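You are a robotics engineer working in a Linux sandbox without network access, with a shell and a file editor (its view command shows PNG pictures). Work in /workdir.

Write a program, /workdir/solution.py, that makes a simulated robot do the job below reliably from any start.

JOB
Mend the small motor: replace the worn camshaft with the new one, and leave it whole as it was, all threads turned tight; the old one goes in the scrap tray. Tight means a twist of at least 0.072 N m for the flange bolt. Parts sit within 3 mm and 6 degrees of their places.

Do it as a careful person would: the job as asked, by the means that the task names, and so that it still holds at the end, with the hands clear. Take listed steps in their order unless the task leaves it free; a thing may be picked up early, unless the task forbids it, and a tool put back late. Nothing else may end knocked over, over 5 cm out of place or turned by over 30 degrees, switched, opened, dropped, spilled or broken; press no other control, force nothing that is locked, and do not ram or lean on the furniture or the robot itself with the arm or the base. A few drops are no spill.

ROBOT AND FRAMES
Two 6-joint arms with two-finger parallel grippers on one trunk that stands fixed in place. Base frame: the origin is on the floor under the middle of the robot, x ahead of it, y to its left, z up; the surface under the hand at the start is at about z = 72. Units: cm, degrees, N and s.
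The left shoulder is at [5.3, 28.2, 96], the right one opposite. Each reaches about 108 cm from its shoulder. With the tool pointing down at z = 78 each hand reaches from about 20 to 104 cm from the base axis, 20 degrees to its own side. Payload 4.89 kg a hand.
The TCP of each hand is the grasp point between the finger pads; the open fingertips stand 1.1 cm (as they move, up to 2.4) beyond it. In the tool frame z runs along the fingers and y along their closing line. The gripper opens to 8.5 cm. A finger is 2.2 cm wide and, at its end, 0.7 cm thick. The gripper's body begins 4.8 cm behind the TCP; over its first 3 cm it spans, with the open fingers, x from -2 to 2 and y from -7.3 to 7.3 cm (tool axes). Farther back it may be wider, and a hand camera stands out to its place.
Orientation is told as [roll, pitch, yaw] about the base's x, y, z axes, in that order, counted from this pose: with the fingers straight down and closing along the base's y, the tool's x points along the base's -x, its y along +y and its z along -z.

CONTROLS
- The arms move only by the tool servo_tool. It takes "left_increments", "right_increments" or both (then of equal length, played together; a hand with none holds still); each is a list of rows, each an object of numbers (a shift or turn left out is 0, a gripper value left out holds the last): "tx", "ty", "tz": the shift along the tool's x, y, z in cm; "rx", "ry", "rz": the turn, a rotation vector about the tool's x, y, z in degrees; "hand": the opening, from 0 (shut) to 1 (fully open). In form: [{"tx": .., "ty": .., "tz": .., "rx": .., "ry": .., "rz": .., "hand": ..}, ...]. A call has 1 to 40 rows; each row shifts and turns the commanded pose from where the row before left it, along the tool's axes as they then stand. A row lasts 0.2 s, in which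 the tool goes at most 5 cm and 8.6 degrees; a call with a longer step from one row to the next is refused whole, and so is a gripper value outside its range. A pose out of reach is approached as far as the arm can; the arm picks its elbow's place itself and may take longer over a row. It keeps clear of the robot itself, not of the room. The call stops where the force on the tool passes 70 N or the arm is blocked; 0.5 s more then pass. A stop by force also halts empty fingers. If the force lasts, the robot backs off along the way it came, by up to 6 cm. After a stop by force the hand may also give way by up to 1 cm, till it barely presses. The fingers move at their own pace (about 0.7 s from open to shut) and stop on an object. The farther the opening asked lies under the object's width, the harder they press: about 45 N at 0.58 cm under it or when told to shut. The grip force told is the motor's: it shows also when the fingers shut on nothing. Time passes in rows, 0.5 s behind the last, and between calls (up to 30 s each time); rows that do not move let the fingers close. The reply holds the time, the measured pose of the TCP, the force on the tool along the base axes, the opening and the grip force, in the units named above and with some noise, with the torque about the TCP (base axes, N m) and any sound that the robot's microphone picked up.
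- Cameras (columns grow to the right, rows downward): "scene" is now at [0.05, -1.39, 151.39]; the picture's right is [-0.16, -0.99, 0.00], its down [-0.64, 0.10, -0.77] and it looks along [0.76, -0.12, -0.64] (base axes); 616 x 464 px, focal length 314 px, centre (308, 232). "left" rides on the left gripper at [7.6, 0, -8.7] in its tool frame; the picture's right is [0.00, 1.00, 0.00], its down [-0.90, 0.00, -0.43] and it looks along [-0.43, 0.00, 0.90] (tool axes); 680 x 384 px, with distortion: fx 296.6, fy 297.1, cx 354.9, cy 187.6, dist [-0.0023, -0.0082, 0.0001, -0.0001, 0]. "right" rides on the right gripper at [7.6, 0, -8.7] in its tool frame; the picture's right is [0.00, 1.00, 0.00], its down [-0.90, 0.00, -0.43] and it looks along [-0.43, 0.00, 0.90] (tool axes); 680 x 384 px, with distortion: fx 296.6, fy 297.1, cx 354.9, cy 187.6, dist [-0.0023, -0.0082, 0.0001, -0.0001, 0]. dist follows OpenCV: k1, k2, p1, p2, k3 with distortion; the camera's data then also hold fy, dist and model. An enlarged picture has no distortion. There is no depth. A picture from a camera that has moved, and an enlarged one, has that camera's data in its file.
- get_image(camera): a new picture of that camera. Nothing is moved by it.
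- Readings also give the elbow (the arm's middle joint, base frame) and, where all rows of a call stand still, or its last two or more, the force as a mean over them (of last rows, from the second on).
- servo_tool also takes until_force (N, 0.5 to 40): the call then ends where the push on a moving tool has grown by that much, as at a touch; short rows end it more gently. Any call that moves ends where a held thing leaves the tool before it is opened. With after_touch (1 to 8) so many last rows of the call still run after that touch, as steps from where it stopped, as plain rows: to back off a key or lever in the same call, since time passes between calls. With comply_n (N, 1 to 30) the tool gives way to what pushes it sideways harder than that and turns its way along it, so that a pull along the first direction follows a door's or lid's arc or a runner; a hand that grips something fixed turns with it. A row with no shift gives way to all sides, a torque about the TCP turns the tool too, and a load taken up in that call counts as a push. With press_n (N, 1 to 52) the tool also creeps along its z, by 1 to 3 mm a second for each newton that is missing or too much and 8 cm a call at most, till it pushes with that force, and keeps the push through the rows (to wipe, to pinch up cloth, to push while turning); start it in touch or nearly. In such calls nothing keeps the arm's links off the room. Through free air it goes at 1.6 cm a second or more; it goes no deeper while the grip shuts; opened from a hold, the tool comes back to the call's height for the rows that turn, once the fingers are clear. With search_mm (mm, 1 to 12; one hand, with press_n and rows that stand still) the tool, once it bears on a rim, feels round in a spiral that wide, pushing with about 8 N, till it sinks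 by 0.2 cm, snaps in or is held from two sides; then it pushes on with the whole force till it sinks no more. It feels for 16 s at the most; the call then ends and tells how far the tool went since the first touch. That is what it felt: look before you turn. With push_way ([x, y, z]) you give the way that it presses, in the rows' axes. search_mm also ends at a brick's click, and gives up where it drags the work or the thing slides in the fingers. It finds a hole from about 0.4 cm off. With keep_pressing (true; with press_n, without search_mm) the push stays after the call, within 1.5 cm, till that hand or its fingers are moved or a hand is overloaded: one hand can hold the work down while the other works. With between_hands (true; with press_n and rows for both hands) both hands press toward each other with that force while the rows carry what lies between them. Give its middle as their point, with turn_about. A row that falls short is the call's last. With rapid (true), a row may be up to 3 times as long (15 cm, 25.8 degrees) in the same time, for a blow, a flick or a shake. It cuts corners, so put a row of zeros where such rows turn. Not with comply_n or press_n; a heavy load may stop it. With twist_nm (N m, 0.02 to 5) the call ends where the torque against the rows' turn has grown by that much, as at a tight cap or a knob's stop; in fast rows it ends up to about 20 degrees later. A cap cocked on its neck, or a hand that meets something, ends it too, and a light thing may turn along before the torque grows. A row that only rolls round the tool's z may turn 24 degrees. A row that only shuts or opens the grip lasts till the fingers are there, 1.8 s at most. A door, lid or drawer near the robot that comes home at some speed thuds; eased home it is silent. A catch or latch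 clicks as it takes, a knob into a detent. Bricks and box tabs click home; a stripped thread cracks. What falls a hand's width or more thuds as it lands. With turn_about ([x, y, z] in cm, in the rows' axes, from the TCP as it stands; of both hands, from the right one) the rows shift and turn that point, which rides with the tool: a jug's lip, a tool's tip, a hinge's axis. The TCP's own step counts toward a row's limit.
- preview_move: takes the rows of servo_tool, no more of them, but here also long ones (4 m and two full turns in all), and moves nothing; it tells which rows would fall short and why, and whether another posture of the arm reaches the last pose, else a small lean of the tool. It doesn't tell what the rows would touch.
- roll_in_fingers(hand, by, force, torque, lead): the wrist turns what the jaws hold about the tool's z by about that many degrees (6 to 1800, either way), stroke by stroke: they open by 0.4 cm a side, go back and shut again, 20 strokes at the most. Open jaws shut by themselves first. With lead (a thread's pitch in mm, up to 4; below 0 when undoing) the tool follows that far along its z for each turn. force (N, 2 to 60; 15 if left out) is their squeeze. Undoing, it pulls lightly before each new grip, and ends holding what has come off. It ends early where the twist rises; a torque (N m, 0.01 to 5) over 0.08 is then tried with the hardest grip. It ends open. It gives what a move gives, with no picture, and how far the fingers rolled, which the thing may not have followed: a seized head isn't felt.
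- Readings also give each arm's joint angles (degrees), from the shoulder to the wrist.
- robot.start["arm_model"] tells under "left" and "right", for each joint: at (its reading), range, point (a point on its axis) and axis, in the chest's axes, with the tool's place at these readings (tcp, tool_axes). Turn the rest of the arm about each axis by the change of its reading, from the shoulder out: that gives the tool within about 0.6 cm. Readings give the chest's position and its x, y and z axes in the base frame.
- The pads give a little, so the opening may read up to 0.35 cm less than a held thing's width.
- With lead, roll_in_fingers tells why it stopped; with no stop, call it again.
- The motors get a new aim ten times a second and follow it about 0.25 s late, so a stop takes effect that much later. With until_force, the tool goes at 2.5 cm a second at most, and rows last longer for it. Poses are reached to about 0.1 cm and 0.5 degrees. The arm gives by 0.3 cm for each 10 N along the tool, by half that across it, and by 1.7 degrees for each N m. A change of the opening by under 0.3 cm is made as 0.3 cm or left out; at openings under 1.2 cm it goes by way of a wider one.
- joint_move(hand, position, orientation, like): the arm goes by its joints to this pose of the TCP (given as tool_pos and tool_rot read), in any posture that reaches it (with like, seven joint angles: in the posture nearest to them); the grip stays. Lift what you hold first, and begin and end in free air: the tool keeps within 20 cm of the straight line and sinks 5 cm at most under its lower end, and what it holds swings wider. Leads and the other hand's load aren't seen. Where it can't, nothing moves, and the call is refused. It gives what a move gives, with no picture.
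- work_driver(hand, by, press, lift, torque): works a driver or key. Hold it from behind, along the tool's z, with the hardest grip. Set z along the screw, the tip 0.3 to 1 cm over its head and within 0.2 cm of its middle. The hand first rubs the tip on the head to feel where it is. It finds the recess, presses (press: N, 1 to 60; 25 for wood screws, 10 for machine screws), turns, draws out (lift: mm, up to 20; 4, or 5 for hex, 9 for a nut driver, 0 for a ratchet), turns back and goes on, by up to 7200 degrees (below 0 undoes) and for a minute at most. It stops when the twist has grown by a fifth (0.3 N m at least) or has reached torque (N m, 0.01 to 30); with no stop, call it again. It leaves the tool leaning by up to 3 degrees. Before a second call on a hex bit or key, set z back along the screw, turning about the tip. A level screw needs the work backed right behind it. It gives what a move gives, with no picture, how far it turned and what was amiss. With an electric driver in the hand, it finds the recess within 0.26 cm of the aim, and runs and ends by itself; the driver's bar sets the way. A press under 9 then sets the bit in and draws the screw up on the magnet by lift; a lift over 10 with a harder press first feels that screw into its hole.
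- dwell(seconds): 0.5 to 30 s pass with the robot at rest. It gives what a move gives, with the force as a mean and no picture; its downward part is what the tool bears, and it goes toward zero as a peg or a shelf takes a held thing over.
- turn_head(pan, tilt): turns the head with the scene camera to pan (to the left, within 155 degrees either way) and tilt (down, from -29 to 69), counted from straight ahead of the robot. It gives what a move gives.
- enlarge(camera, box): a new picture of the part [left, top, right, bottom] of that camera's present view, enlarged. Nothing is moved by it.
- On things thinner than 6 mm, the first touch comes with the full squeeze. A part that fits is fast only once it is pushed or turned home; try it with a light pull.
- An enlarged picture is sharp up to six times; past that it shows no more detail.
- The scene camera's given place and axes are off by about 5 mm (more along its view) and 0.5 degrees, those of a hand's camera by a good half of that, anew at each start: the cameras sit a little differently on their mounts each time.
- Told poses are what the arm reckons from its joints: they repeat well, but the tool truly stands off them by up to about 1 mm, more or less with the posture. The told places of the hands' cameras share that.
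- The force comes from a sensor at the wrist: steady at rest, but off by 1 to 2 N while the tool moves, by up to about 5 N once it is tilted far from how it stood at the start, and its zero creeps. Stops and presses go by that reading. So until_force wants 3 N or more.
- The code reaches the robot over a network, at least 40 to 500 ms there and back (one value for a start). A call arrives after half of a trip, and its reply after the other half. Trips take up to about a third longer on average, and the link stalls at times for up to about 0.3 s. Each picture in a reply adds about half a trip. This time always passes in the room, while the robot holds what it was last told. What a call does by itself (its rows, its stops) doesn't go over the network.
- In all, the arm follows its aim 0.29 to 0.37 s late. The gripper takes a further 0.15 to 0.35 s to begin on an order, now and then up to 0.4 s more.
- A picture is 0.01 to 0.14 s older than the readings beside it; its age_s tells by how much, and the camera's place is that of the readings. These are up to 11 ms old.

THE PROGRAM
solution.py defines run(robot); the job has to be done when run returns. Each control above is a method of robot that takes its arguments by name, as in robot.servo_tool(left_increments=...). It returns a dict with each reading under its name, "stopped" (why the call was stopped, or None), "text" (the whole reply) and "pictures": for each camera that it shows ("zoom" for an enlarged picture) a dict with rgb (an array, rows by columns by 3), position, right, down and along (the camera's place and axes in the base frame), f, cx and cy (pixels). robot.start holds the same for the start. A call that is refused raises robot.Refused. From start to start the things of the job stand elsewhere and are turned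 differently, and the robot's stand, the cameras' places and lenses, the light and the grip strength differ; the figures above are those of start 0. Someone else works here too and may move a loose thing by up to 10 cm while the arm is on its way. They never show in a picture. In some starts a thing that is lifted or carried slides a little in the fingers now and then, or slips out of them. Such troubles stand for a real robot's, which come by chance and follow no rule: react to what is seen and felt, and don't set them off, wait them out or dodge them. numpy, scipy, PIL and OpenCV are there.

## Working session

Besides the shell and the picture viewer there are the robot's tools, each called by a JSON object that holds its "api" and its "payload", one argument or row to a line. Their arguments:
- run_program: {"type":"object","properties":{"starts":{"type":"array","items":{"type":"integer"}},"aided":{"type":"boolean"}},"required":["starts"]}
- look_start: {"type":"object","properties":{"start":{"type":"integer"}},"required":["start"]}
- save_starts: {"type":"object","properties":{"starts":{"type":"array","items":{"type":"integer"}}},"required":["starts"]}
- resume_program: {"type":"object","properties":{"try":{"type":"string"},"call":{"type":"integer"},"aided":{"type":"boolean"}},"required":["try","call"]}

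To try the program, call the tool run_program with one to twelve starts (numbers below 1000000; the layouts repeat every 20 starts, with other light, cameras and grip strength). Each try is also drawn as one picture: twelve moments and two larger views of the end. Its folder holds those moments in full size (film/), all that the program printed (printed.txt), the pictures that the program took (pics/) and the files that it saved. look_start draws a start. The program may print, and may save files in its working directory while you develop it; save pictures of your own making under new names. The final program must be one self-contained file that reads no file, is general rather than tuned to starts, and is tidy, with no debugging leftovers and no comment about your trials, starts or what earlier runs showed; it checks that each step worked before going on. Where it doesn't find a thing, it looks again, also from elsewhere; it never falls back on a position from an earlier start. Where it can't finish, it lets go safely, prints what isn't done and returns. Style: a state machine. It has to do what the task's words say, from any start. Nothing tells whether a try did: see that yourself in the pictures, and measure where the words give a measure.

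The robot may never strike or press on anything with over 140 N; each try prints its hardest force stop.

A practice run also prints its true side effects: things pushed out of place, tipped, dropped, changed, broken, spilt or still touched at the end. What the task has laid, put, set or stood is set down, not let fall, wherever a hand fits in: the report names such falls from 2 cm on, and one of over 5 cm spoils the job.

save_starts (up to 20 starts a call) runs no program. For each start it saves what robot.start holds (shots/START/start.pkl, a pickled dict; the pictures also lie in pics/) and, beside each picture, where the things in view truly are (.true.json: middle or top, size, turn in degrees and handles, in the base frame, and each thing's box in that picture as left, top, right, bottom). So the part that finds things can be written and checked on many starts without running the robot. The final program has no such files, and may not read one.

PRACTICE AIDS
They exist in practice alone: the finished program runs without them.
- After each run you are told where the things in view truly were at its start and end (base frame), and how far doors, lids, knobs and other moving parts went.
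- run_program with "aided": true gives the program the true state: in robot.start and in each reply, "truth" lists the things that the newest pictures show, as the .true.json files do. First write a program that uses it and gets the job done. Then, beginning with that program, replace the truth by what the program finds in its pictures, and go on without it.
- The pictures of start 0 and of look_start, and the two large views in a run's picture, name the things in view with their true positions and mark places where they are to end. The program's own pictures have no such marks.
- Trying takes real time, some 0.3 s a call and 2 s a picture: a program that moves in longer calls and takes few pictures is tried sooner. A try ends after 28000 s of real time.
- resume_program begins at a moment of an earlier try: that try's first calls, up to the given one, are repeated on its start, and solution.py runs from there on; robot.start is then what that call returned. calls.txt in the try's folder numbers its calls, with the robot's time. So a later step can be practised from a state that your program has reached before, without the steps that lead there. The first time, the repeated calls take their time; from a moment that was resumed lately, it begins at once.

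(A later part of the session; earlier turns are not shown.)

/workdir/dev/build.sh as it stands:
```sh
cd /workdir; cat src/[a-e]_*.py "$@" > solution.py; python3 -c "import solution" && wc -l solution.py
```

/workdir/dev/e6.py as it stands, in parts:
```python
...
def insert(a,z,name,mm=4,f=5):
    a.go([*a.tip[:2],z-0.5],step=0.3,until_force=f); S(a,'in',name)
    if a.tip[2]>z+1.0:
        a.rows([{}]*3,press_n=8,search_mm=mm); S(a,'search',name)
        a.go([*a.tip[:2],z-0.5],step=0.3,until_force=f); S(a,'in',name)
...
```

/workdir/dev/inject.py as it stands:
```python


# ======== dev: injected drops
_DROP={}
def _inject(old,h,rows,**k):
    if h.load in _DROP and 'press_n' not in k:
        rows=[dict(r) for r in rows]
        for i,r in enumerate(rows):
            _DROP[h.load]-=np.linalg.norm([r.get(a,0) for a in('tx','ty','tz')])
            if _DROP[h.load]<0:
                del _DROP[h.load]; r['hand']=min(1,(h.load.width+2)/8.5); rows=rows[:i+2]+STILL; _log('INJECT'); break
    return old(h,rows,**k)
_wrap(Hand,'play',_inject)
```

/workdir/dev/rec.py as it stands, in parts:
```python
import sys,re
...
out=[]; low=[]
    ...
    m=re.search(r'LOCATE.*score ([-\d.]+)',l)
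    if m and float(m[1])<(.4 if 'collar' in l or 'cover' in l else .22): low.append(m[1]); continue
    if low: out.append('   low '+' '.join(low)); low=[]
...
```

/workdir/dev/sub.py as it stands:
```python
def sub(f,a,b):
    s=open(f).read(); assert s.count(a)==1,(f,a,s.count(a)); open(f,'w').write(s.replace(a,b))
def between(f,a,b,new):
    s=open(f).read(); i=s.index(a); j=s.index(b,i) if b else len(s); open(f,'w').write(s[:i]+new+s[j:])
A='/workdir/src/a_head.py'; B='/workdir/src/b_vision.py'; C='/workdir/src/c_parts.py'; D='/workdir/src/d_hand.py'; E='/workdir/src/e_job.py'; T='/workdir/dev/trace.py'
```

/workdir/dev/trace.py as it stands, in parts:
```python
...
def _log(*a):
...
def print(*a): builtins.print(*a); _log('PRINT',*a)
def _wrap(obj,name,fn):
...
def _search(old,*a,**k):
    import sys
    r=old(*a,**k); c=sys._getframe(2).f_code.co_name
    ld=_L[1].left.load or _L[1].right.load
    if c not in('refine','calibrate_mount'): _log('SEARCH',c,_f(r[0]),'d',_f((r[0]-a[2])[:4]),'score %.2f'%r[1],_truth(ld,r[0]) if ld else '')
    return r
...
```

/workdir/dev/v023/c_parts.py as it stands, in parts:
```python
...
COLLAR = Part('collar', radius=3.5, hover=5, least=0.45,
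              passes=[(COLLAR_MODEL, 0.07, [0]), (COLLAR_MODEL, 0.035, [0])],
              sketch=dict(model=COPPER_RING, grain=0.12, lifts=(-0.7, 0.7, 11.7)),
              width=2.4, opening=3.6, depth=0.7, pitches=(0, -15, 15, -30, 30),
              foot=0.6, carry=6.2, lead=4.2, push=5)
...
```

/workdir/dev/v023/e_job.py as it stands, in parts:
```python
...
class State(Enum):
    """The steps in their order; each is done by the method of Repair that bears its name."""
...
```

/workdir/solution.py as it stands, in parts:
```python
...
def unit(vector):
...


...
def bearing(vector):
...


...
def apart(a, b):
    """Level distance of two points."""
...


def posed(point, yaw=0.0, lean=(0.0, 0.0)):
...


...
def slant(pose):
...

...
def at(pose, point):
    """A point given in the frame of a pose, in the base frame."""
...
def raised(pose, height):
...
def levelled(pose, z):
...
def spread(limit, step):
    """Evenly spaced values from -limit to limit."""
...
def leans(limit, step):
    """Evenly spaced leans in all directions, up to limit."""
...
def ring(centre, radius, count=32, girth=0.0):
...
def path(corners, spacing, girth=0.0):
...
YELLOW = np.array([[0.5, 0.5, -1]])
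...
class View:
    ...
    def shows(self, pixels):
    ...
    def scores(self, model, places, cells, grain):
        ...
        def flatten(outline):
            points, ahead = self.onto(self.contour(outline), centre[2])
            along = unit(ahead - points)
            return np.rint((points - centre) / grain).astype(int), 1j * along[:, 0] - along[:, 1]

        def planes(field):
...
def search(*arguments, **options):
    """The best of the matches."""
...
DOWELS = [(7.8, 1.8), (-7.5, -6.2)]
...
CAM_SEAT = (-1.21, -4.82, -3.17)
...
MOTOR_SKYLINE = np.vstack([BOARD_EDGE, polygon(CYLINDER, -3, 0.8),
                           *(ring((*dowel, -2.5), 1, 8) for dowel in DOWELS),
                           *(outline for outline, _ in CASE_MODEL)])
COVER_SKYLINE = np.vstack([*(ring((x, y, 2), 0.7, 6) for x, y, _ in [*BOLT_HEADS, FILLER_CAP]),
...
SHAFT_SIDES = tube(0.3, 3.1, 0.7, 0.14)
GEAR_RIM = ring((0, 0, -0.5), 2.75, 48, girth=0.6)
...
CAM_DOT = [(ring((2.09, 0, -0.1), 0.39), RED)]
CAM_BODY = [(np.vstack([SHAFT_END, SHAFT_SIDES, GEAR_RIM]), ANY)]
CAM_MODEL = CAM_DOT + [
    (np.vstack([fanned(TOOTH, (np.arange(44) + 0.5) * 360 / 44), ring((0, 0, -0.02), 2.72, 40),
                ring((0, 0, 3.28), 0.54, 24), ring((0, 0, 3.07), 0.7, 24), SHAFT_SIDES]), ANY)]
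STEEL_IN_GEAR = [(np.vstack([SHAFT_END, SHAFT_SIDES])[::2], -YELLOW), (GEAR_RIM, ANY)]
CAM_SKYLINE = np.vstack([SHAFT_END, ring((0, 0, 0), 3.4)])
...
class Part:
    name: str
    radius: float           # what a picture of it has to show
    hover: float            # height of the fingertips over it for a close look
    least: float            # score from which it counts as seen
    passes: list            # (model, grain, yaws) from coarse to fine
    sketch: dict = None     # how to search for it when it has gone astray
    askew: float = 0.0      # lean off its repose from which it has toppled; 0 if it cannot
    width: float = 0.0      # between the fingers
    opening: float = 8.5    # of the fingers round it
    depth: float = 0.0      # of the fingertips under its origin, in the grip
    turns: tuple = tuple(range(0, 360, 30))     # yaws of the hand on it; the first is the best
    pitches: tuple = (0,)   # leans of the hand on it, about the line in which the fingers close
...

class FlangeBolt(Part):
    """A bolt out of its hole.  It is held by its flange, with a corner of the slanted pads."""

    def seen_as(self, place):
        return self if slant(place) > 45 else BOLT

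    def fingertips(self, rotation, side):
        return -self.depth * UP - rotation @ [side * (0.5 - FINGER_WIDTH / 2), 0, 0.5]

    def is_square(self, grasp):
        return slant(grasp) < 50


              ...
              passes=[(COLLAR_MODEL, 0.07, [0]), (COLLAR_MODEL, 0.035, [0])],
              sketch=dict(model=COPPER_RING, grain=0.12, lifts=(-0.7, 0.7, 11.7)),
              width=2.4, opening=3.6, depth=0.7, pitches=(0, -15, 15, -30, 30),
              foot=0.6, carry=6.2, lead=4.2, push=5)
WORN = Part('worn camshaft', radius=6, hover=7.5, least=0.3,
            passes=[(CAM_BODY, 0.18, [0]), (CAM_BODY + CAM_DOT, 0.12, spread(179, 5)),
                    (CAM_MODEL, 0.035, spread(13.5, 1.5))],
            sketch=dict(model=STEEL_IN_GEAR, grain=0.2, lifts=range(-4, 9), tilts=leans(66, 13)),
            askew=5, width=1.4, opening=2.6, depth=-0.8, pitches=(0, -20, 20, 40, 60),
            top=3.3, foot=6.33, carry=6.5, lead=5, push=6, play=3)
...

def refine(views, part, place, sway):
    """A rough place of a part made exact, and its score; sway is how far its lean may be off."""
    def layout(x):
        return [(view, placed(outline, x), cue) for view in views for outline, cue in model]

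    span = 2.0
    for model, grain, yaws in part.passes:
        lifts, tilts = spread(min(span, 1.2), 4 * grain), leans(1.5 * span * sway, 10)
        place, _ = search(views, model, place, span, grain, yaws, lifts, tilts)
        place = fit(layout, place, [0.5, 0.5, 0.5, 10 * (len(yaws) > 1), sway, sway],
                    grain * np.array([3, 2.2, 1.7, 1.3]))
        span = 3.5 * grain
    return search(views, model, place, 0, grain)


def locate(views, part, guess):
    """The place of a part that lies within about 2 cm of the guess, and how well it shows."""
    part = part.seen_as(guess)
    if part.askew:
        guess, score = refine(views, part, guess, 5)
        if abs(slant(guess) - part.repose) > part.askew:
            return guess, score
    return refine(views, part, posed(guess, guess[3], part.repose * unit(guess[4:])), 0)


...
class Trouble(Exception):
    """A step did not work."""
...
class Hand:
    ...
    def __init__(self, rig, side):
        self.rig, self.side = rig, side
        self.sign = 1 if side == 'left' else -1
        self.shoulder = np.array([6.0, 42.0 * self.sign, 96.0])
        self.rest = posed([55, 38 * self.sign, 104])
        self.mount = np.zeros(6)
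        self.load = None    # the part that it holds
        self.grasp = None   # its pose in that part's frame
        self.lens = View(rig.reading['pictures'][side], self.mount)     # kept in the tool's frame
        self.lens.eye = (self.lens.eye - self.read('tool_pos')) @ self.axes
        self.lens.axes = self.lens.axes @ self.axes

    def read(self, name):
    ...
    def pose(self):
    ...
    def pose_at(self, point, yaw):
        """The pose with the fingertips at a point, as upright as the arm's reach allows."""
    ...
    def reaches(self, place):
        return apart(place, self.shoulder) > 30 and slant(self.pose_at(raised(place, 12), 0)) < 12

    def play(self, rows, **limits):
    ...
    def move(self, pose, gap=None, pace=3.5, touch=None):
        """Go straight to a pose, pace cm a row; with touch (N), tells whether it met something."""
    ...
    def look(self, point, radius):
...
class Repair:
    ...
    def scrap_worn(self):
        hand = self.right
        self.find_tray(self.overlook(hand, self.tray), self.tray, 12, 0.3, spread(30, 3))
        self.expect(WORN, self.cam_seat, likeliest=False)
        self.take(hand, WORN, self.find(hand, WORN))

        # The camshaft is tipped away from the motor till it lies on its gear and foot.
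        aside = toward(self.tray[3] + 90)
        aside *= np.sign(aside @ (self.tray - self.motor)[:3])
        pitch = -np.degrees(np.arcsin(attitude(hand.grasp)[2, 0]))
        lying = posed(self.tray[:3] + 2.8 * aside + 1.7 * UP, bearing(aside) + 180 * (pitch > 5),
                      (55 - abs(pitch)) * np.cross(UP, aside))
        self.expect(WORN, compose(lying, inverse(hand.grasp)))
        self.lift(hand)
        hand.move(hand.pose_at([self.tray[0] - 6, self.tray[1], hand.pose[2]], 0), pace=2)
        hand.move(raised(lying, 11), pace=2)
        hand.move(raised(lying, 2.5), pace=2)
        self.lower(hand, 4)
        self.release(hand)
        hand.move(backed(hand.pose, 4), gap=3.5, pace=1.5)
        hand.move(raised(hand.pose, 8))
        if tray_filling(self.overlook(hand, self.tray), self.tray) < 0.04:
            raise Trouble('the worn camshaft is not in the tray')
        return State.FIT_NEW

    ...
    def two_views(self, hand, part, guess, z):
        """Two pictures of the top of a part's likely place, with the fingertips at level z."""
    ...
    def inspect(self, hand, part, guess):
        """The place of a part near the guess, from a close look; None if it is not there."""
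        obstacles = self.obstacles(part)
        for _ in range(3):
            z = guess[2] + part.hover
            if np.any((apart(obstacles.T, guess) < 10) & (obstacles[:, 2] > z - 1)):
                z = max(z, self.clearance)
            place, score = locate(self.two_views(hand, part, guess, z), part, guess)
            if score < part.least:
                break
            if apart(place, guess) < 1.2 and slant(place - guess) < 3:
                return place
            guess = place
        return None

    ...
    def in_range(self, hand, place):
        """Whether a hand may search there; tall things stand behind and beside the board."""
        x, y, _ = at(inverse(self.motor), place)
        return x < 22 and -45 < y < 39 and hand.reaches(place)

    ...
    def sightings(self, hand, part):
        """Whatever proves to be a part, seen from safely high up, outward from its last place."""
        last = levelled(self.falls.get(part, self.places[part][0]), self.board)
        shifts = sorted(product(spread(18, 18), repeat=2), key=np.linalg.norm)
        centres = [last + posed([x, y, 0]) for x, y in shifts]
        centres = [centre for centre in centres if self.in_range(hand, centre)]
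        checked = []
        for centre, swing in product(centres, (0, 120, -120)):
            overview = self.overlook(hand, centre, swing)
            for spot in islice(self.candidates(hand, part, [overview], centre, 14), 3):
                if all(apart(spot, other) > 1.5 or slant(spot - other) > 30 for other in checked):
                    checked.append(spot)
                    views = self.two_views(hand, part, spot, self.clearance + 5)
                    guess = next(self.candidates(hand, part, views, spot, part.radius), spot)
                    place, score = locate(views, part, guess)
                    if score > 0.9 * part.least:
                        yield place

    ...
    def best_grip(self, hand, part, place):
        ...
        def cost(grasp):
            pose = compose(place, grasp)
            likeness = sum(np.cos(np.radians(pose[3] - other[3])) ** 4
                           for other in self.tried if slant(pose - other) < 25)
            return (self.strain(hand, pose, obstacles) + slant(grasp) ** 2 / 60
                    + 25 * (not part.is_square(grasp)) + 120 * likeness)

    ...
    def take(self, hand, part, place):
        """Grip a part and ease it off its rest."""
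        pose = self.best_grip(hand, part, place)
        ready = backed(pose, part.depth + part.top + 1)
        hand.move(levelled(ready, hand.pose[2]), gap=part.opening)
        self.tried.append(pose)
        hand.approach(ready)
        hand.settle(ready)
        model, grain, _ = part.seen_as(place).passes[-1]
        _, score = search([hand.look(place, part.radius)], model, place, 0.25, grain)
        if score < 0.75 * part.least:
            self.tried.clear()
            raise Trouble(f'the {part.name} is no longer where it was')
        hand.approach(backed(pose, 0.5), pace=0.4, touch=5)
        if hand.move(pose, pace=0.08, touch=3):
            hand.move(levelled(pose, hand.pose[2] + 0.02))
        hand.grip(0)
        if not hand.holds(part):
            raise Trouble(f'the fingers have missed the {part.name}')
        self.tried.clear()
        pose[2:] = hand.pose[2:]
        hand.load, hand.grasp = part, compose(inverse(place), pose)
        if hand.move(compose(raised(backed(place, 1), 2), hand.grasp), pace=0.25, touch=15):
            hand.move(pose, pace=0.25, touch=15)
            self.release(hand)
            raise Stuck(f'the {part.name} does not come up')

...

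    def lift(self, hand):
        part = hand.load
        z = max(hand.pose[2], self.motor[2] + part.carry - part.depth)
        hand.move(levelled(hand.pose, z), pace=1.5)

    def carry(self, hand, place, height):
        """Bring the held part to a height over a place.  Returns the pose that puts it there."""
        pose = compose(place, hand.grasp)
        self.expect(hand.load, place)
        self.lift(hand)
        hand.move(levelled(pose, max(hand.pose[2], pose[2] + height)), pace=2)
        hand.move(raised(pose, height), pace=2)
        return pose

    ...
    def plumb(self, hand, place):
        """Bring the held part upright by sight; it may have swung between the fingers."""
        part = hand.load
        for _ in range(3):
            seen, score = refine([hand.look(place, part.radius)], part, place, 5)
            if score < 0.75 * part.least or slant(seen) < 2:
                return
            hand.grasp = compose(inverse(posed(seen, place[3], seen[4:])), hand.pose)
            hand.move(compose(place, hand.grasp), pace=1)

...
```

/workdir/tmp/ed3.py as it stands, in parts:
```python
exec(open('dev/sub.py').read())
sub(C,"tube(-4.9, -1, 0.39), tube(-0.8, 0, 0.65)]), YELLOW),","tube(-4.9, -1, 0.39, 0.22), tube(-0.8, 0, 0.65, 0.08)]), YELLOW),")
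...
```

```bash
cd /workdir && grep -h "LOCATE cover" runs/023_start55/log.txt | grep err | sed -n '2,5p' | cut -c1-170; for f in runs/0{15,23}_*/log.txt; do awk -v f=$f '/cover slipped/{print f, prev; c=1} c&&/LOCATE cover.*err/{match($0,/err.*tilt [0-9]+/); e=substr($0,RSTART,RLENGTH); print "      ",$4,$5,$6,$7,e; c=0} {prev=$5" "$6" "$7}' $f; done | sed 's/runs.//; s/.log.txt//' | paste - - | cut -c1-170
```

```text
[614] LOCATE cover [75.32 0.95 87.68 -0.26 0 0] d [0.02 -0.02 -0 -0.26 0 0] score 0.67 err[0.02 -0.05 0.08 -0.26] tilt 0 3.0s
[679] LOCATE cover [76.48 0.68 83.3 11.46 19.13 28.31] d [0.24 0.64 -0.33 5.47 -10.87 -1.69] score 0.31 err[3.53 -31.66 8.43 168.46] tilt 171 1.9s
[726] LOCATE cover [78.06 2.13 74.72 -47.6 -0.78 -56.12] d [-0.58 0.08 -0.91 -5.6 -0.78 -11.12] score 0.33 err[5.47 -30.2 -1 109.4] tilt 171 2.0s
[762] LOCATE cover [73.02 0.54 86.09 -3.53 8.24 -48.03] d [-0.02 -0.7 0.46 -3.53 8.24 -3.03] score 0.30 err[0.29 -31.73 10.51 153.47] tilt 171 2.2s
015_start40 [80.2 5.92 94.2]	       [80.33 5.94 87.58 0.02 err[0.03 -0.06 -0.02 0.02] tilt 0
015_start42 [75.28 5.88 93.11]	       [75.37 5.9 87.7 -0.28 err[0.07 -0.1 0.1 -0.28] tilt 0
015_start44 [77.4 23.42 97.47]	       [77.8 26.45 75.21 11.31 err[0.31 1.15 -1.05 12.31] tilt 0
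015_start55 [75.34 0.98 95.46]	       [75.33 0.97 87.69 -0.13 err[0.03 -0.03 0.09 -0.13] tilt 0
015_start59 [71.05 14.59 97.42]	       [71.77 17.54 81.05 2.64 err[-0.05 -0.04 -0.13 2.64] tilt 42
023_start40 [80.79 18.57 97.37]	       [80.27 22.64 81.06 2.15 err[-0.04 -0.04 -0.02 2.15] tilt 41
023_start42 [77.36 28.63 97.14]	       [77.6 28.72 76.33 -0.42 err[0.1 0.02 0.03 -0.42] tilt 0
023_start44 [76.28 14.59 97.55]	       [75.9 5.65 83.73 -0.18 err[0.08 -30.54 8.31 178.82] tilt 172
023_start46 [77.18 27.24 97.5]	       [77.33 28.42 76.26 0.3 err[0.03 -0.08 -0.04 0.3] tilt 0
023_start47 [77.39 28.59 95.16]	       [77.45 28.59 76.3 1.18 err[0.06 -0 -0 0.18] tilt 0
023_start55 [75.37 0.98 89.74]	       [75.32 0.95 87.68 -0.26 err[0.02 -0.05 0.08 -0.26] tilt 0
023_start55 [76.19 11.24 97.61]	       [76.48 0.68 83.3 11.46 err[3.53 -31.66 8.43 168.46] tilt 171
```

```bash
cd /workdir && cat > tmp/ed.py <<'EOF'
exec(open('dev/sub.py').read())
sub(B,"""            along = unit(ahead - points)
            return np.rint((points - centre) / grain).astype(int), 1j * along[:, 0] - along[:, 1]
""","""            along, spots = unit(ahead - points), np.clip((points - centre) / grain, -400, 400)
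            return np.rint(spots).astype(int), 1j * along[:, 0] - along[:, 1]
""")
sub(C,"""                           *(ring((*dowel, -2.5), 1, 8) for dowel in DOWELS),
""","""                           ring((*CAM_SEAT[:2], -4), 3.4),
                           *(ring((*dowel, -2.5), 1, 8) for dowel in DOWELS),
""")
sub(C,"""STEEL_IN_GEAR = [""","""CAM_COLOURS = [(SHAFT_SIDES, -YELLOW), (GEAR_RIM, YELLOW)]
STEEL_IN_GEAR = [""")
sub(C,"""class FlangeBolt(Part):""",'''class Camshaft(Part):
    """A camshaft.  When it has toppled, its teeth and its dot do not show well."""

    def seen_as(self, place):
        return self if slant(place) < 15 else TOPPLED


class FlangeBolt(Part):''')
between(C,"WORN = Part(","def refine","""WORN = Camshaft('worn camshaft', radius=6, hover=7.5, least=0.31,
                passes=[(CAM_BODY, 0.18, [0]), (CAM_BODY + CAM_DOT, 0.12, spread(179, 5)),
                        (CAM_MODEL, 0.035, spread(13.5, 1.5))],
                sketch=dict(model=STEEL_IN_GEAR, grain=0.2, lifts=range(-4, 9),
                            tilts=leans(66, 13)),
                askew=5, width=1.4, opening=2.6, depth=-0.8, pitches=(0, -20, 20, 40, 60),
                top=3.3, foot=6.33, carry=6.5, lead=5, push=6, play=3)
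NEW = replace(WORN, name='new camshaft')
TOPPLED = replace(WORN, least=0.45,
                  passes=[(CAM_BODY + CAM_COLOURS, grain, [0]) for grain in (0.18, 0.09)])


""")
sub(C,"lifts=(-0.7, 0.7, 11.7)","lifts=(-0.7, 0.7, 5.4, 11.7)")
sub(C,"foot=0.6, carry=6.2, lead=4.2","foot=0.6, carry=1.9, lead=4.2")
sub(C,"least: float            # score from which it counts as seen","least: float            # score from which it counts as seen; its likeness is 1 then")
sub(C,'''"""A rough place of a part made exact, and its score; sway is how far its lean may be off."""''','''"""A rough place of a part made exact, and the likeness; sway is how far the lean may be off."""''')
sub(C,"""    return search(views, model, place, 0, grain)

""",'''    return place, likeness(views, part, place)

''')
sub(C,"def refine(",'''def likeness(views, part, place, span=0.0):
    model, grain, _ = part.passes[-1]
    return search(views, model, place, span, grain)[1] / part.least


def refine(''')
sub(C,'''guess, and how well it shows."""
    part = part.seen_as(guess)
    if part.askew:
        guess, score = refine(views, part, guess, 5)
        if abs(slant(guess) - part.repose) > part.askew:
            return guess, score
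''','''guess, and the likeness."""
    part = part.seen_as(guess)
    if part.askew:
        guess, alike = refine(views, part, guess, 5)
        if abs(slant(guess) - part.repose) > part.askew:
            return guess, alike
''')
sub(D,"posed([55, 38 * self.sign, 104])","posed([40, 50 * self.sign, 104])")
sub(D,"""        return apart(place, self.shoulder) > 30 and slant(self.pose_at(raised(place, 12), 0)) < 12
""",'''        """Whether the hand can work at a place and keep clear of the other one at rest."""
        return (apart(place, self.shoulder) > 30 and slant(self.pose_at(raised(place, 12), 0)) < 12
                and self.sign * bearing(place[:3] - self.shoulder) > -53)
''')
sub(E,"return x < 22 and","return x < 25 and")
sub(E,"""            place, score = locate(self.two_views(hand, part, guess, z), part, guess)
            if score < part.least:
""","""            place, alike = locate(self.two_views(hand, part, guess, z), part, guess)
            if alike < 1:
""")
sub(E,"""                    place, score = locate(views, part, guess)
                    if score > 0.9 * part.least:
""","""                    place, alike = locate(views, part, guess)
                    if alike > 0.8:
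""")
sub(E,"""            likeness = sum(np.cos(np.radians(pose[3] - other[3])) ** 4
                           for other in self.tried if slant(pose - other) < 25)
""","""            repeats = sum(np.cos(np.radians(pose[3] - other[3])) ** 4
                          for other in self.tried if slant(pose - other) < 25)
""")
sub(E,"120 * likeness)","120 * repeats)")
sub(E,"""        model, grain, _ = part.seen_as(place).passes[-1]
        _, score = search([hand.look(place, part.radius)], model, place, 0.25, grain)
        if score < 0.75 * part.least:
            self.tried.clear()
            raise Trouble(f'the {part.name} is no longer where it was')
""","""        if max(slant(pose), slant(place)) < 25:     # else the camera does not show it well
            if likeness([hand.look(place, part.radius)], part.seen_as(place), place, 0.25) < 0.7:
                self.tried.clear()
                raise Trouble(f'the {part.name} is no longer where it was')
""")
sub(E,"""            seen, score = refine([hand.look(place, part.radius)], part, place, 5)
            if score < 0.75 * part.least or slant(seen) < 2:
""","""            seen, alike = refine([hand.look(place, part.radius)], part, place, 5)
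            if alike < 0.7 or slant(seen) < 2:
""")
between(E,"    def lift(self, hand):","    def carry",'''    def lift(self, hand, goal):
        """Raise the held part as high as its way to a goal needs."""
        part = hand.load
        z = self.motor[2] + part.carry
        if apart(np.linspace(hand.pose, goal).T, self.motor).min() < 4.3:   # over the crank
            z = max(z, self.clearance + part.foot)
        hand.move(levelled(hand.pose, max(hand.pose[2], z - part.depth)), pace=1.5)

''')
sub(E,"""        self.lift(hand)
        hand.move(levelled(pose,""","""        self.lift(hand, pose)
        hand.move(levelled(pose,""")
sub(E,"""        self.lift(hand)
        hand.move(hand.pose_at(""","""        self.lift(hand, lying)
        hand.move(hand.pose_at(""")
sub(T,"if c not in('refine','calibrate_mount')","if c not in('refine','calibrate_mount') and (c!='likeness' or sys._getframe(3).f_code.co_name=='take')")
sub('dev/rec.py',"float(m[1])<(.4 if 'collar' in l or 'cover' in l else .22)","float(m[1])<.8")
EOF
python3 tmp/ed.py && sh dev/build.sh && awk 'length>100' solution.py
python3 - <<'E'
import sys; sys.path.insert(0,'/workdir')
from solution import *
m=posed([80.3,6,87.6]); s=posed(at(m,CAM_SEAT))
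for n,g in (('collar park',at(m,(-21,-8,0))),('collar park2',at(m,(-21,0,0))),('tray',(91.5,-26,80)),('rack',(75.5,-17.5,80))):
    print(n,apart(np.linspace(s,posed(np.array(g))).T,m).min())
E
```

```text
1359 solution.py
collar park 4.969557324349926
collar park2 4.969557324349926
tray 4.969557324349926
rack 4.969557324349926
```

```bash
cd /workdir && cat > dev/hook_right.py <<'E'
def _hook(job):
    rnd=np.random.default_rng(7+int(abs(job.rig.reading['pictures']['scene']['rgb'].astype(float).sum()))%10**9); U=rnd.uniform
    plan={}
    if U()<.75: plan['scrap_worn']=(WORN,U(8,34))
    if U()<.9: plan['fit_new']=(NEW,U(6,32))
    if U()<.3: plan['remove_collar']=(COLLAR,U(4,24))
    else: plan['fit_collar']=(COLLAR,U(14,37))
    def arm(n):
        def f(old,s):
            _DROP.clear()
            if n in plan: p,d=plan.pop(n); _DROP[p]=d; _log('ARM',n,round(d,1))
            return old(s)
        return f
    for n in list(plan): _wrap(Repair,n,arm(n))
    _wrap(Repair,'fit_cover',lambda old,s:State.WITHDRAW)
ATTEMPTS=5
E
sh dev/build.sh dev/trace.py dev/inject.py dev/hook_right.py; rm -rf runs/023_*/pics
```

```text
1458 solution.py
```

{"api": "run_program", "payload": {
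  "starts": [40,41,43,45,52,53,55,59,60,61],
  "aided": true
}}

```text
start 40: the program ran to its end; ended at 2516 s after 1252 calls; force stops 0; side effects: none; picture: runs/024_start40/film.png
truly, at the start (base frame, cm): new camshaft middle [75.5, -17.5, 78.7], turned 10.0 degrees; side cover middle [80.4, 5.0, 87.4], turned -90.0 degrees; flange bolt middle [72.8, 12.6, 86.1], turned -90.0 degrees; flange bolt middle [76.5, -4.1, 86.1], turned -90.0 degrees; flange bolt middle [88.0, 1.8, 86.1], turned -90.0 degrees; flange bolt middle [86.1, 14.1, 86.1], turned -90.0 degrees; scrap tray top [91.5, -23.2, 73.9], turned -90.0 degrees; wire brush middle [84.0, -40.0, 74.0], turned -6.0 degrees; small motor middle [81.5, 2.4, 82.7], turned -90.0 degrees; scrap tray middle [91.5, -23.2, 75.1], turned -90.0 degrees; scrubbing brush middle [93.7, -53.0, 76.2], turned 5.0 degrees
truly, at the end (base frame, cm): new camshaft middle [79.1, 1.2, 82.9], turned 77.0 degrees; side cover middle [80.8, 27.0, 76.1], turned -90.0 degrees; flange bolt middle [73.2, 34.6, 75.9], turned -124.0 degrees; flange bolt middle [77.0, 17.9, 75.9], turned -122.0 degrees; worn camshaft middle [91.0, -23.5, 76.5], turned -93.0 degrees; scrap tray top [91.5, -23.2, 73.9], turned -90.0 degrees
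Trying to lay the worn camshaft in the scrap tray: the worn camshaft slipped out of the fingers.
Trying to fit the new camshaft: the new camshaft slipped out of the fingers.
Trying to fit the new camshaft: the new camshaft cannot be taken squarely.
Trying to fit the new camshaft: the new camshaft cannot be taken squarely.
Trying to put the thrust collar back: the collar slipped out of the fingers.
Trying to put the thrust collar back: the collar is not to be found.
Not done: put the thrust collar back; put the cover back; tighten the bolts.

start 41: the program ran to its end; ended at 1358 s after 612 calls; force stops 0; side effects: none; picture: runs/024_start41/film.png
truly, at the start (base frame, cm): new camshaft middle [65.5, -12.5, 78.7], turned 10.0 degrees; side cover middle [70.4, 10.0, 87.4], turned -90.0 degrees; flange bolt middle [62.8, 17.6, 86.1], turned -90.0 degrees; flange bolt middle [66.5, 0.9, 86.1], turned -90.0 degrees; flange bolt middle [78.0, 6.8, 86.1], turned -90.0 degrees; flange bolt middle [76.1, 19.1, 86.1], turned -90.0 degrees; scrap tray top [81.5, -18.2, 73.9], turned -90.0 degrees; small motor middle [71.5, 7.4, 82.7], turned -90.0 degrees
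truly, at the end (base frame, cm): new camshaft middle [69.1, 6.2, 82.9], turned 78.0 degrees; thrust collar middle [69.0, 6.3, 85.0], turned -12.0 degrees; side cover middle [72.1, 33.8, 76.1], turned -90.0 degrees; flange bolt middle [64.6, 41.4, 75.9], turned 139.0 degrees; flange bolt middle [68.3, 24.7, 75.9], turned -59.0 degrees; worn camshaft middle [80.9, -18.4, 76.5], turned 174.0 degrees; scrap tray top [81.5, -18.2, 73.9], turned -90.0 degrees; rubber mallet middle [58.0, -66.0, 74.9], turned -2.0 degrees
Trying to lay the worn camshaft in the scrap tray: the worn camshaft slipped out of the fingers.
Trying to fit the new camshaft: the new camshaft slipped out of the fingers.
Trying to put the thrust collar back: the collar slipped out of the fingers.
Trying to put the thrust collar back: the collar is no longer where it was.
The motor is mended.

start 43: the program ran to its end; ended at 1101 s after 522 calls; force stops 0; side effects: cc cam worn was dropped, not set down; picture: runs/024_start43/film.png
truly, at the start (base frame, cm): new camshaft middle [70.5, -17.5, 78.7], turned 10.0 degrees; side cover middle [75.4, 5.0, 87.4], turned -90.0 degrees; flange bolt middle [67.8, 12.6, 86.1], turned -90.0 degrees; flange bolt middle [71.5, -4.1, 86.1], turned -90.0 degrees; flange bolt middle [83.0, 1.8, 86.1], turned -90.0 degrees; flange bolt middle [81.1, 14.1, 86.1], turned -90.0 degrees; scrap tray top [86.5, -23.2, 73.9], turned -90.0 degrees; scrap tray middle [86.5, -23.2, 75.1], turned -90.0 degrees; wire brush middle [79.0, -40.0, 74.0], turned -6.0 degrees; small motor middle [76.5, 2.4, 82.7], turned -90.0 degrees; engine board middle [81.5, 3.0, 74.4], turned -90.0 degrees
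truly, at the end (base frame, cm): new camshaft middle [78.1, -13.5, 76.9], turned -11.0 degrees; thrust collar middle [54.4, -1.0, 72.3], turned -137.0 degrees; side cover middle [77.1, 28.5, 76.1], turned -90.0 degrees; flange bolt middle [69.5, 36.1, 75.9], turned 136.0 degrees; flange bolt middle [73.3, 19.4, 75.9], turned 157.0 degrees; worn camshaft middle [86.5, -22.6, 76.5], turned 17.0 degrees; scrap tray top [86.7, -23.4, 73.9], turned -90.0 degrees
Trying to lay the worn camshaft in the scrap tray: the worn camshaft slipped out of the fingers.
Trying to fit the new camshaft: the new camshaft slipped out of the fingers.
Trying to fit the new camshaft: the fingers have missed the new camshaft.
Trying to fit the new camshaft: the fingers have missed the new camshaft.
Trying to fit the new camshaft: the fingers have missed the new camshaft.
Trying to fit the new camshaft: something is in the way of the right hand.
Not done: fit the new camshaft; put the thrust collar back; put the cover back; tighten the bolts.

start 45: the program ran to its end; ended at 1487 s after 616 calls; force stops 0; side effects: none; picture: runs/024_start45/film.png
truly, at the start (base frame, cm): new camshaft middle [70.5, -17.5, 78.7], turned 10.0 degrees; side cover middle [75.4, 5.0, 87.4], turned -90.0 degrees; flange bolt middle [67.8, 12.6, 86.1], turned -90.0 degrees; flange bolt middle [71.5, -4.1, 86.1], turned -90.0 degrees; flange bolt middle [83.0, 1.8, 86.1], turned -90.0 degrees; flange bolt middle [81.1, 14.1, 86.1], turned -90.0 degrees; scrap tray top [86.5, -23.2, 73.9], turned -90.0 degrees; small motor middle [76.5, 2.4, 82.7], turned -90.0 degrees; wire brush middle [79.0, -40.0, 74.0], turned -6.0 degrees; scrap tray middle [86.5, -23.2, 75.1], turned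 -90.0 degrees; engine board middle [81.5, 3.0, 74.4], turned -90.0 degrees; scrubbing brush middle [88.7, -53.0, 76.2], turned 5.0 degrees
truly, at the end (base frame, cm): new camshaft middle [74.1, 1.2, 82.9], turned 76.0 degrees; thrust collar middle [74.0, 1.2, 85.0], turned -63.0 degrees; side cover middle [76.1, 27.1, 76.1], turned -89.0 degrees; flange bolt middle [68.4, 34.6, 75.9], turned -77.0 degrees; flange bolt middle [72.4, 17.9, 75.9], turned 31.0 degrees; worn camshaft middle [86.6, -23.6, 76.5], turned -93.0 degrees; scrap tray top [86.5, -23.2, 73.9], turned -90.0 degrees
Trying to fit the new camshaft: the new camshaft slipped out of the fingers.
Trying to fit the new camshaft: the new camshaft slipped out of the fingers.
Trying to fit the new camshaft: the new camshaft is not home in its seat.
Trying to put the thrust collar back: the collar slipped out of the fingers.
Trying to put the thrust collar back: the collar is not to be seen where it should be.
The motor is mended.

start 52: the program ran to its end; ended at 1164 s after 539 calls; force stops 0; side effects: none; picture: runs/024_start52/film.png
truly, at the start (base frame, cm): new camshaft middle [70.5, -17.5, 78.7], turned 10.0 degrees; side cover middle [75.4, 5.0, 87.4], turned -90.0 degrees; flange bolt middle [67.8, 12.7, 86.1], turned -90.0 degrees; flange bolt middle [71.5, -4.1, 86.1], turned -90.0 degrees; flange bolt middle [81.1, 14.1, 86.1], turned -90.0 degrees; scrap tray top [86.5, -23.2, 73.9], turned -90.0 degrees; small motor middle [76.5, 2.4, 82.7], turned -90.0 degrees; engine board middle [81.5, 3.0, 74.4], turned -90.0 degrees
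truly, at the end (base frame, cm): new camshaft middle [74.1, 1.3, 82.9], turned 76.0 degrees; thrust collar middle [74.1, 1.3, 85.0], turned -66.0 degrees; side cover middle [76.6, 27.1, 76.1], turned -91.0 degrees; flange bolt middle [69.1, 34.8, 75.9], turned 103.0 degrees; flange bolt middle [72.5, 18.0, 75.9], turned -81.0 degrees; worn camshaft middle [86.9, -22.8, 76.5], turned 16.0 degrees; scrap tray top [86.5, -23.2, 73.9], turned -90.0 degrees
Trying to lay the worn camshaft in the scrap tray: the worn camshaft slipped out of the fingers.
Trying to fit the new camshaft: the new camshaft slipped out of the fingers.
Trying to fit the new camshaft: the new camshaft is not home in its seat.
Trying to put the thrust collar back: the collar slipped out of the fingers.
The motor is mended.

start 53: the program ran to its end; ended at 1235 s after 517 calls; force stops 0; side effects: none; picture: runs/024_start53/film.png
truly, at the start (base frame, cm): new camshaft middle [65.5, -12.5, 78.7], turned 10.0 degrees; side cover middle [70.4, 10.0, 87.4], turned -90.0 degrees; flange bolt middle [62.8, 17.6, 86.1], turned -90.0 degrees; flange bolt middle [66.5, 0.9, 86.1], turned -90.0 degrees; flange bolt middle [78.0, 6.8, 86.1], turned -90.0 degrees; flange bolt middle [76.1, 19.1, 86.1], turned -90.0 degrees; scrap tray top [81.5, -18.2, 73.9], turned -90.0 degrees; small motor middle [71.5, 7.4, 82.7], turned -90.0 degrees; wire brush middle [74.0, -35.0, 74.0], turned -6.0 degrees; engine board middle [76.5, 8.0, 74.4], turned -90.0 degrees; scrap tray middle [81.5, -18.2, 75.1], turned -90.0 degrees; scrubbing brush middle [83.7, -48.0, 76.2], turned 5.0 degrees
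truly, at the end (base frame, cm): new camshaft middle [69.1, 6.2, 82.9], turned 76.0 degrees; thrust collar middle [69.0, 6.1, 85.0], turned -100.0 degrees; side cover middle [72.6, 32.1, 76.1], turned -90.0 degrees; flange bolt middle [65.0, 39.8, 75.9], turned -51.0 degrees; flange bolt middle [68.8, 23.1, 75.9], turned 153.0 degrees; worn camshaft middle [81.6, -18.3, 76.5], turned -93.0 degrees; scrap tray top [81.5, -18.2, 73.9], turned -90.0 degrees; rubber mallet middle [58.0, -66.0, 74.9], turned -2.0 degrees
Trying to take off the cover: the cover slipped out of the fingers.
Trying to lay the worn camshaft in the scrap tray: the worn camshaft slipped out of the fingers.
Trying to fit the new camshaft: the new camshaft slipped out of the fingers.
Trying to put the thrust collar back: the collar slipped out of the fingers.
The motor is mended.

start 55: the program ran to its end; ended at 1295 s after 540 calls; force stops 0; side effects: none; picture: runs/024_start55/film.png
truly, at the start (base frame, cm): new camshaft middle [70.5, -22.5, 78.7], turned 10.0 degrees; side cover middle [75.4, 0.0, 87.4], turned -90.0 degrees; flange bolt middle [67.8, 7.7, 86.1], turned -90.0 degrees; flange bolt middle [71.5, -9.1, 86.1], turned -90.0 degrees; flange bolt middle [83.0, -3.2, 86.1], turned -90.0 degrees; flange bolt middle [81.1, 9.1, 86.1], turned -90.0 degrees; scrap tray top [86.5, -28.2, 73.9], turned -90.0 degrees; small motor middle [76.5, -2.6, 82.7], turned -90.0 degrees; wire brush middle [79.0, -45.0, 74.0], turned -6.0 degrees; scrap tray middle [86.5, -28.2, 75.1], turned -90.0 degrees
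truly, at the end (base frame, cm): new camshaft middle [74.1, -3.8, 82.9], turned 77.0 degrees; thrust collar middle [74.1, -3.8, 85.0], turned -68.0 degrees; side cover middle [77.7, 22.9, 76.1], turned -90.0 degrees; flange bolt middle [70.1, 30.5, 75.9], turned -9.0 degrees; flange bolt middle [73.8, 13.8, 75.9], turned -152.0 degrees; worn camshaft middle [86.6, -28.4, 76.5], turned -91.0 degrees; scrap tray top [86.5, -28.2, 73.9], turned -90.0 degrees
Trying to take off the thrust collar: the collar slipped out of the fingers.
Trying to take off the thrust collar: something is in the way of the right hand.
Trying to fit the new camshaft: the new camshaft slipped out of the fingers.
Trying to fit the new camshaft: the new camshaft is not home in its seat.
The motor is mended.

start 59: the program ran to its end; ended at 1203 s after 523 calls; force stops 0; side effects: none; picture: runs/024_start59/film.png
truly, at the start (base frame, cm): new camshaft middle [65.5, -22.5, 78.7], turned 10.0 degrees; side cover middle [70.4, 0.0, 87.4], turned -90.0 degrees; flange bolt middle [62.8, 7.6, 86.1], turned -90.0 degrees; flange bolt middle [66.5, -9.1, 86.1], turned -90.0 degrees; flange bolt middle [76.1, 9.1, 86.1], turned -90.0 degrees; scrap tray top [81.5, -28.2, 73.9], turned -90.0 degrees; small motor middle [71.5, -2.6, 82.7], turned -90.0 degrees; scrap tray middle [81.5, -28.2, 75.1], turned -90.0 degrees; wire brush middle [74.0, -45.0, 74.0], turned -6.0 degrees
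truly, at the end (base frame, cm): new camshaft middle [69.1, -3.8, 82.9], turned 76.0 degrees; thrust collar middle [69.1, -3.8, 85.0], turned 65.0 degrees; side cover middle [71.7, 22.3, 76.1], turned -91.0 degrees; flange bolt middle [64.2, 30.1, 75.9], turned -155.0 degrees; flange bolt middle [67.7, 13.3, 75.9], turned -81.0 degrees; worn camshaft middle [81.7, -28.0, 76.5], turned -104.0 degrees; scrap tray top [81.5, -28.2, 73.9], turned -90.0 degrees
Trying to lay the worn camshaft in the scrap tray: the worn camshaft slipped out of the fingers.
Trying to fit the new camshaft: the new camshaft slipped out of the fingers.
Trying to put the thrust collar back: the collar slipped out of the fingers.
Trying to put the thrust collar back: the collar slipped out of the fingers.
The motor is mended.

start 60: the program ran to its end; ended at 1583 s after 688 calls; force stops 0; side effects: none; picture: runs/024_start60/film.png
truly, at the start (base frame, cm): new camshaft middle [75.5, -17.5, 78.7], turned 10.0 degrees; side cover middle [80.4, 5.0, 87.4], turned -90.0 degrees; flange bolt middle [72.8, 12.7, 86.1], turned -90.0 degrees; flange bolt middle [76.5, -4.1, 86.1], turned -90.0 degrees; flange bolt middle [86.1, 14.1, 86.1], turned -90.0 degrees; scrap tray top [91.5, -23.2, 73.9], turned -90.0 degrees; small motor middle [81.5, 2.4, 82.7], turned -90.0 degrees
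truly, at the end (base frame, cm): new camshaft middle [79.1, 1.2, 82.9], turned 75.0 degrees; thrust collar middle [79.1, 1.2, 85.0], turned -70.0 degrees; side cover middle [83.4, 27.1, 76.1], turned -91.0 degrees; flange bolt middle [75.9, 34.9, 75.9], turned -148.0 degrees; flange bolt middle [79.4, 18.1, 75.9], turned 145.0 degrees; worn camshaft middle [91.2, -22.5, 76.5], turned 21.0 degrees; scrap tray top [91.5, -23.2, 73.9], turned -90.0 degrees
Trying to take off the thrust collar: the collar slipped out of the fingers.
Trying to lay the worn camshaft in the scrap tray: the worn camshaft slipped out of the fingers.
Trying to fit the new camshaft: the new camshaft slipped out of the fingers.
The motor is mended.

start 61: the program ran to its end; ended at 977 s after 466 calls; force stops 0; side effects: none; picture: runs/024_start61/film.png
truly, at the start (base frame, cm): new camshaft middle [65.5, -12.5, 78.7], turned 10.0 degrees; side cover middle [70.4, 10.0, 87.4], turned -90.0 degrees; flange bolt middle [62.8, 17.6, 86.1], turned -90.0 degrees; flange bolt middle [66.5, 0.9, 86.1], turned -90.0 degrees; flange bolt middle [78.0, 6.8, 86.1], turned -90.0 degrees; flange bolt middle [76.1, 19.1, 86.1], turned -90.0 degrees; scrap tray top [81.5, -18.2, 73.9], turned -90.0 degrees; small motor middle [71.5, 7.4, 82.7], turned -90.0 degrees; wire brush middle [74.0, -35.0, 74.0], turned -6.0 degrees; scrap tray middle [81.5, -18.2, 75.1], turned -90.0 degrees; engine board middle [76.5, 8.0, 74.4], turned -90.0 degrees
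truly, at the end (base frame, cm): new camshaft middle [69.1, 6.2, 82.9], turned 75.0 degrees; thrust collar middle [69.1, 6.2, 85.0], turned -66.0 degrees; side cover middle [72.9, 33.2, 76.1], turned -91.0 degrees; flange bolt middle [65.4, 40.9, 75.9], turned -9.0 degrees; flange bolt middle [68.9, 24.2, 75.9], turned -81.0 degrees; worn camshaft middle [81.3, -18.4, 76.5], turned -94.0 degrees; scrap tray top [81.5, -18.2, 73.9], turned -90.0 degrees; rubber mallet middle [58.0, -66.0, 74.9], turned -2.0 degrees
Trying to take off the thrust collar: the collar slipped out of the fingers.
Trying to fit the new camshaft: the new camshaft slipped out of the fingers.
The motor is mended.
```

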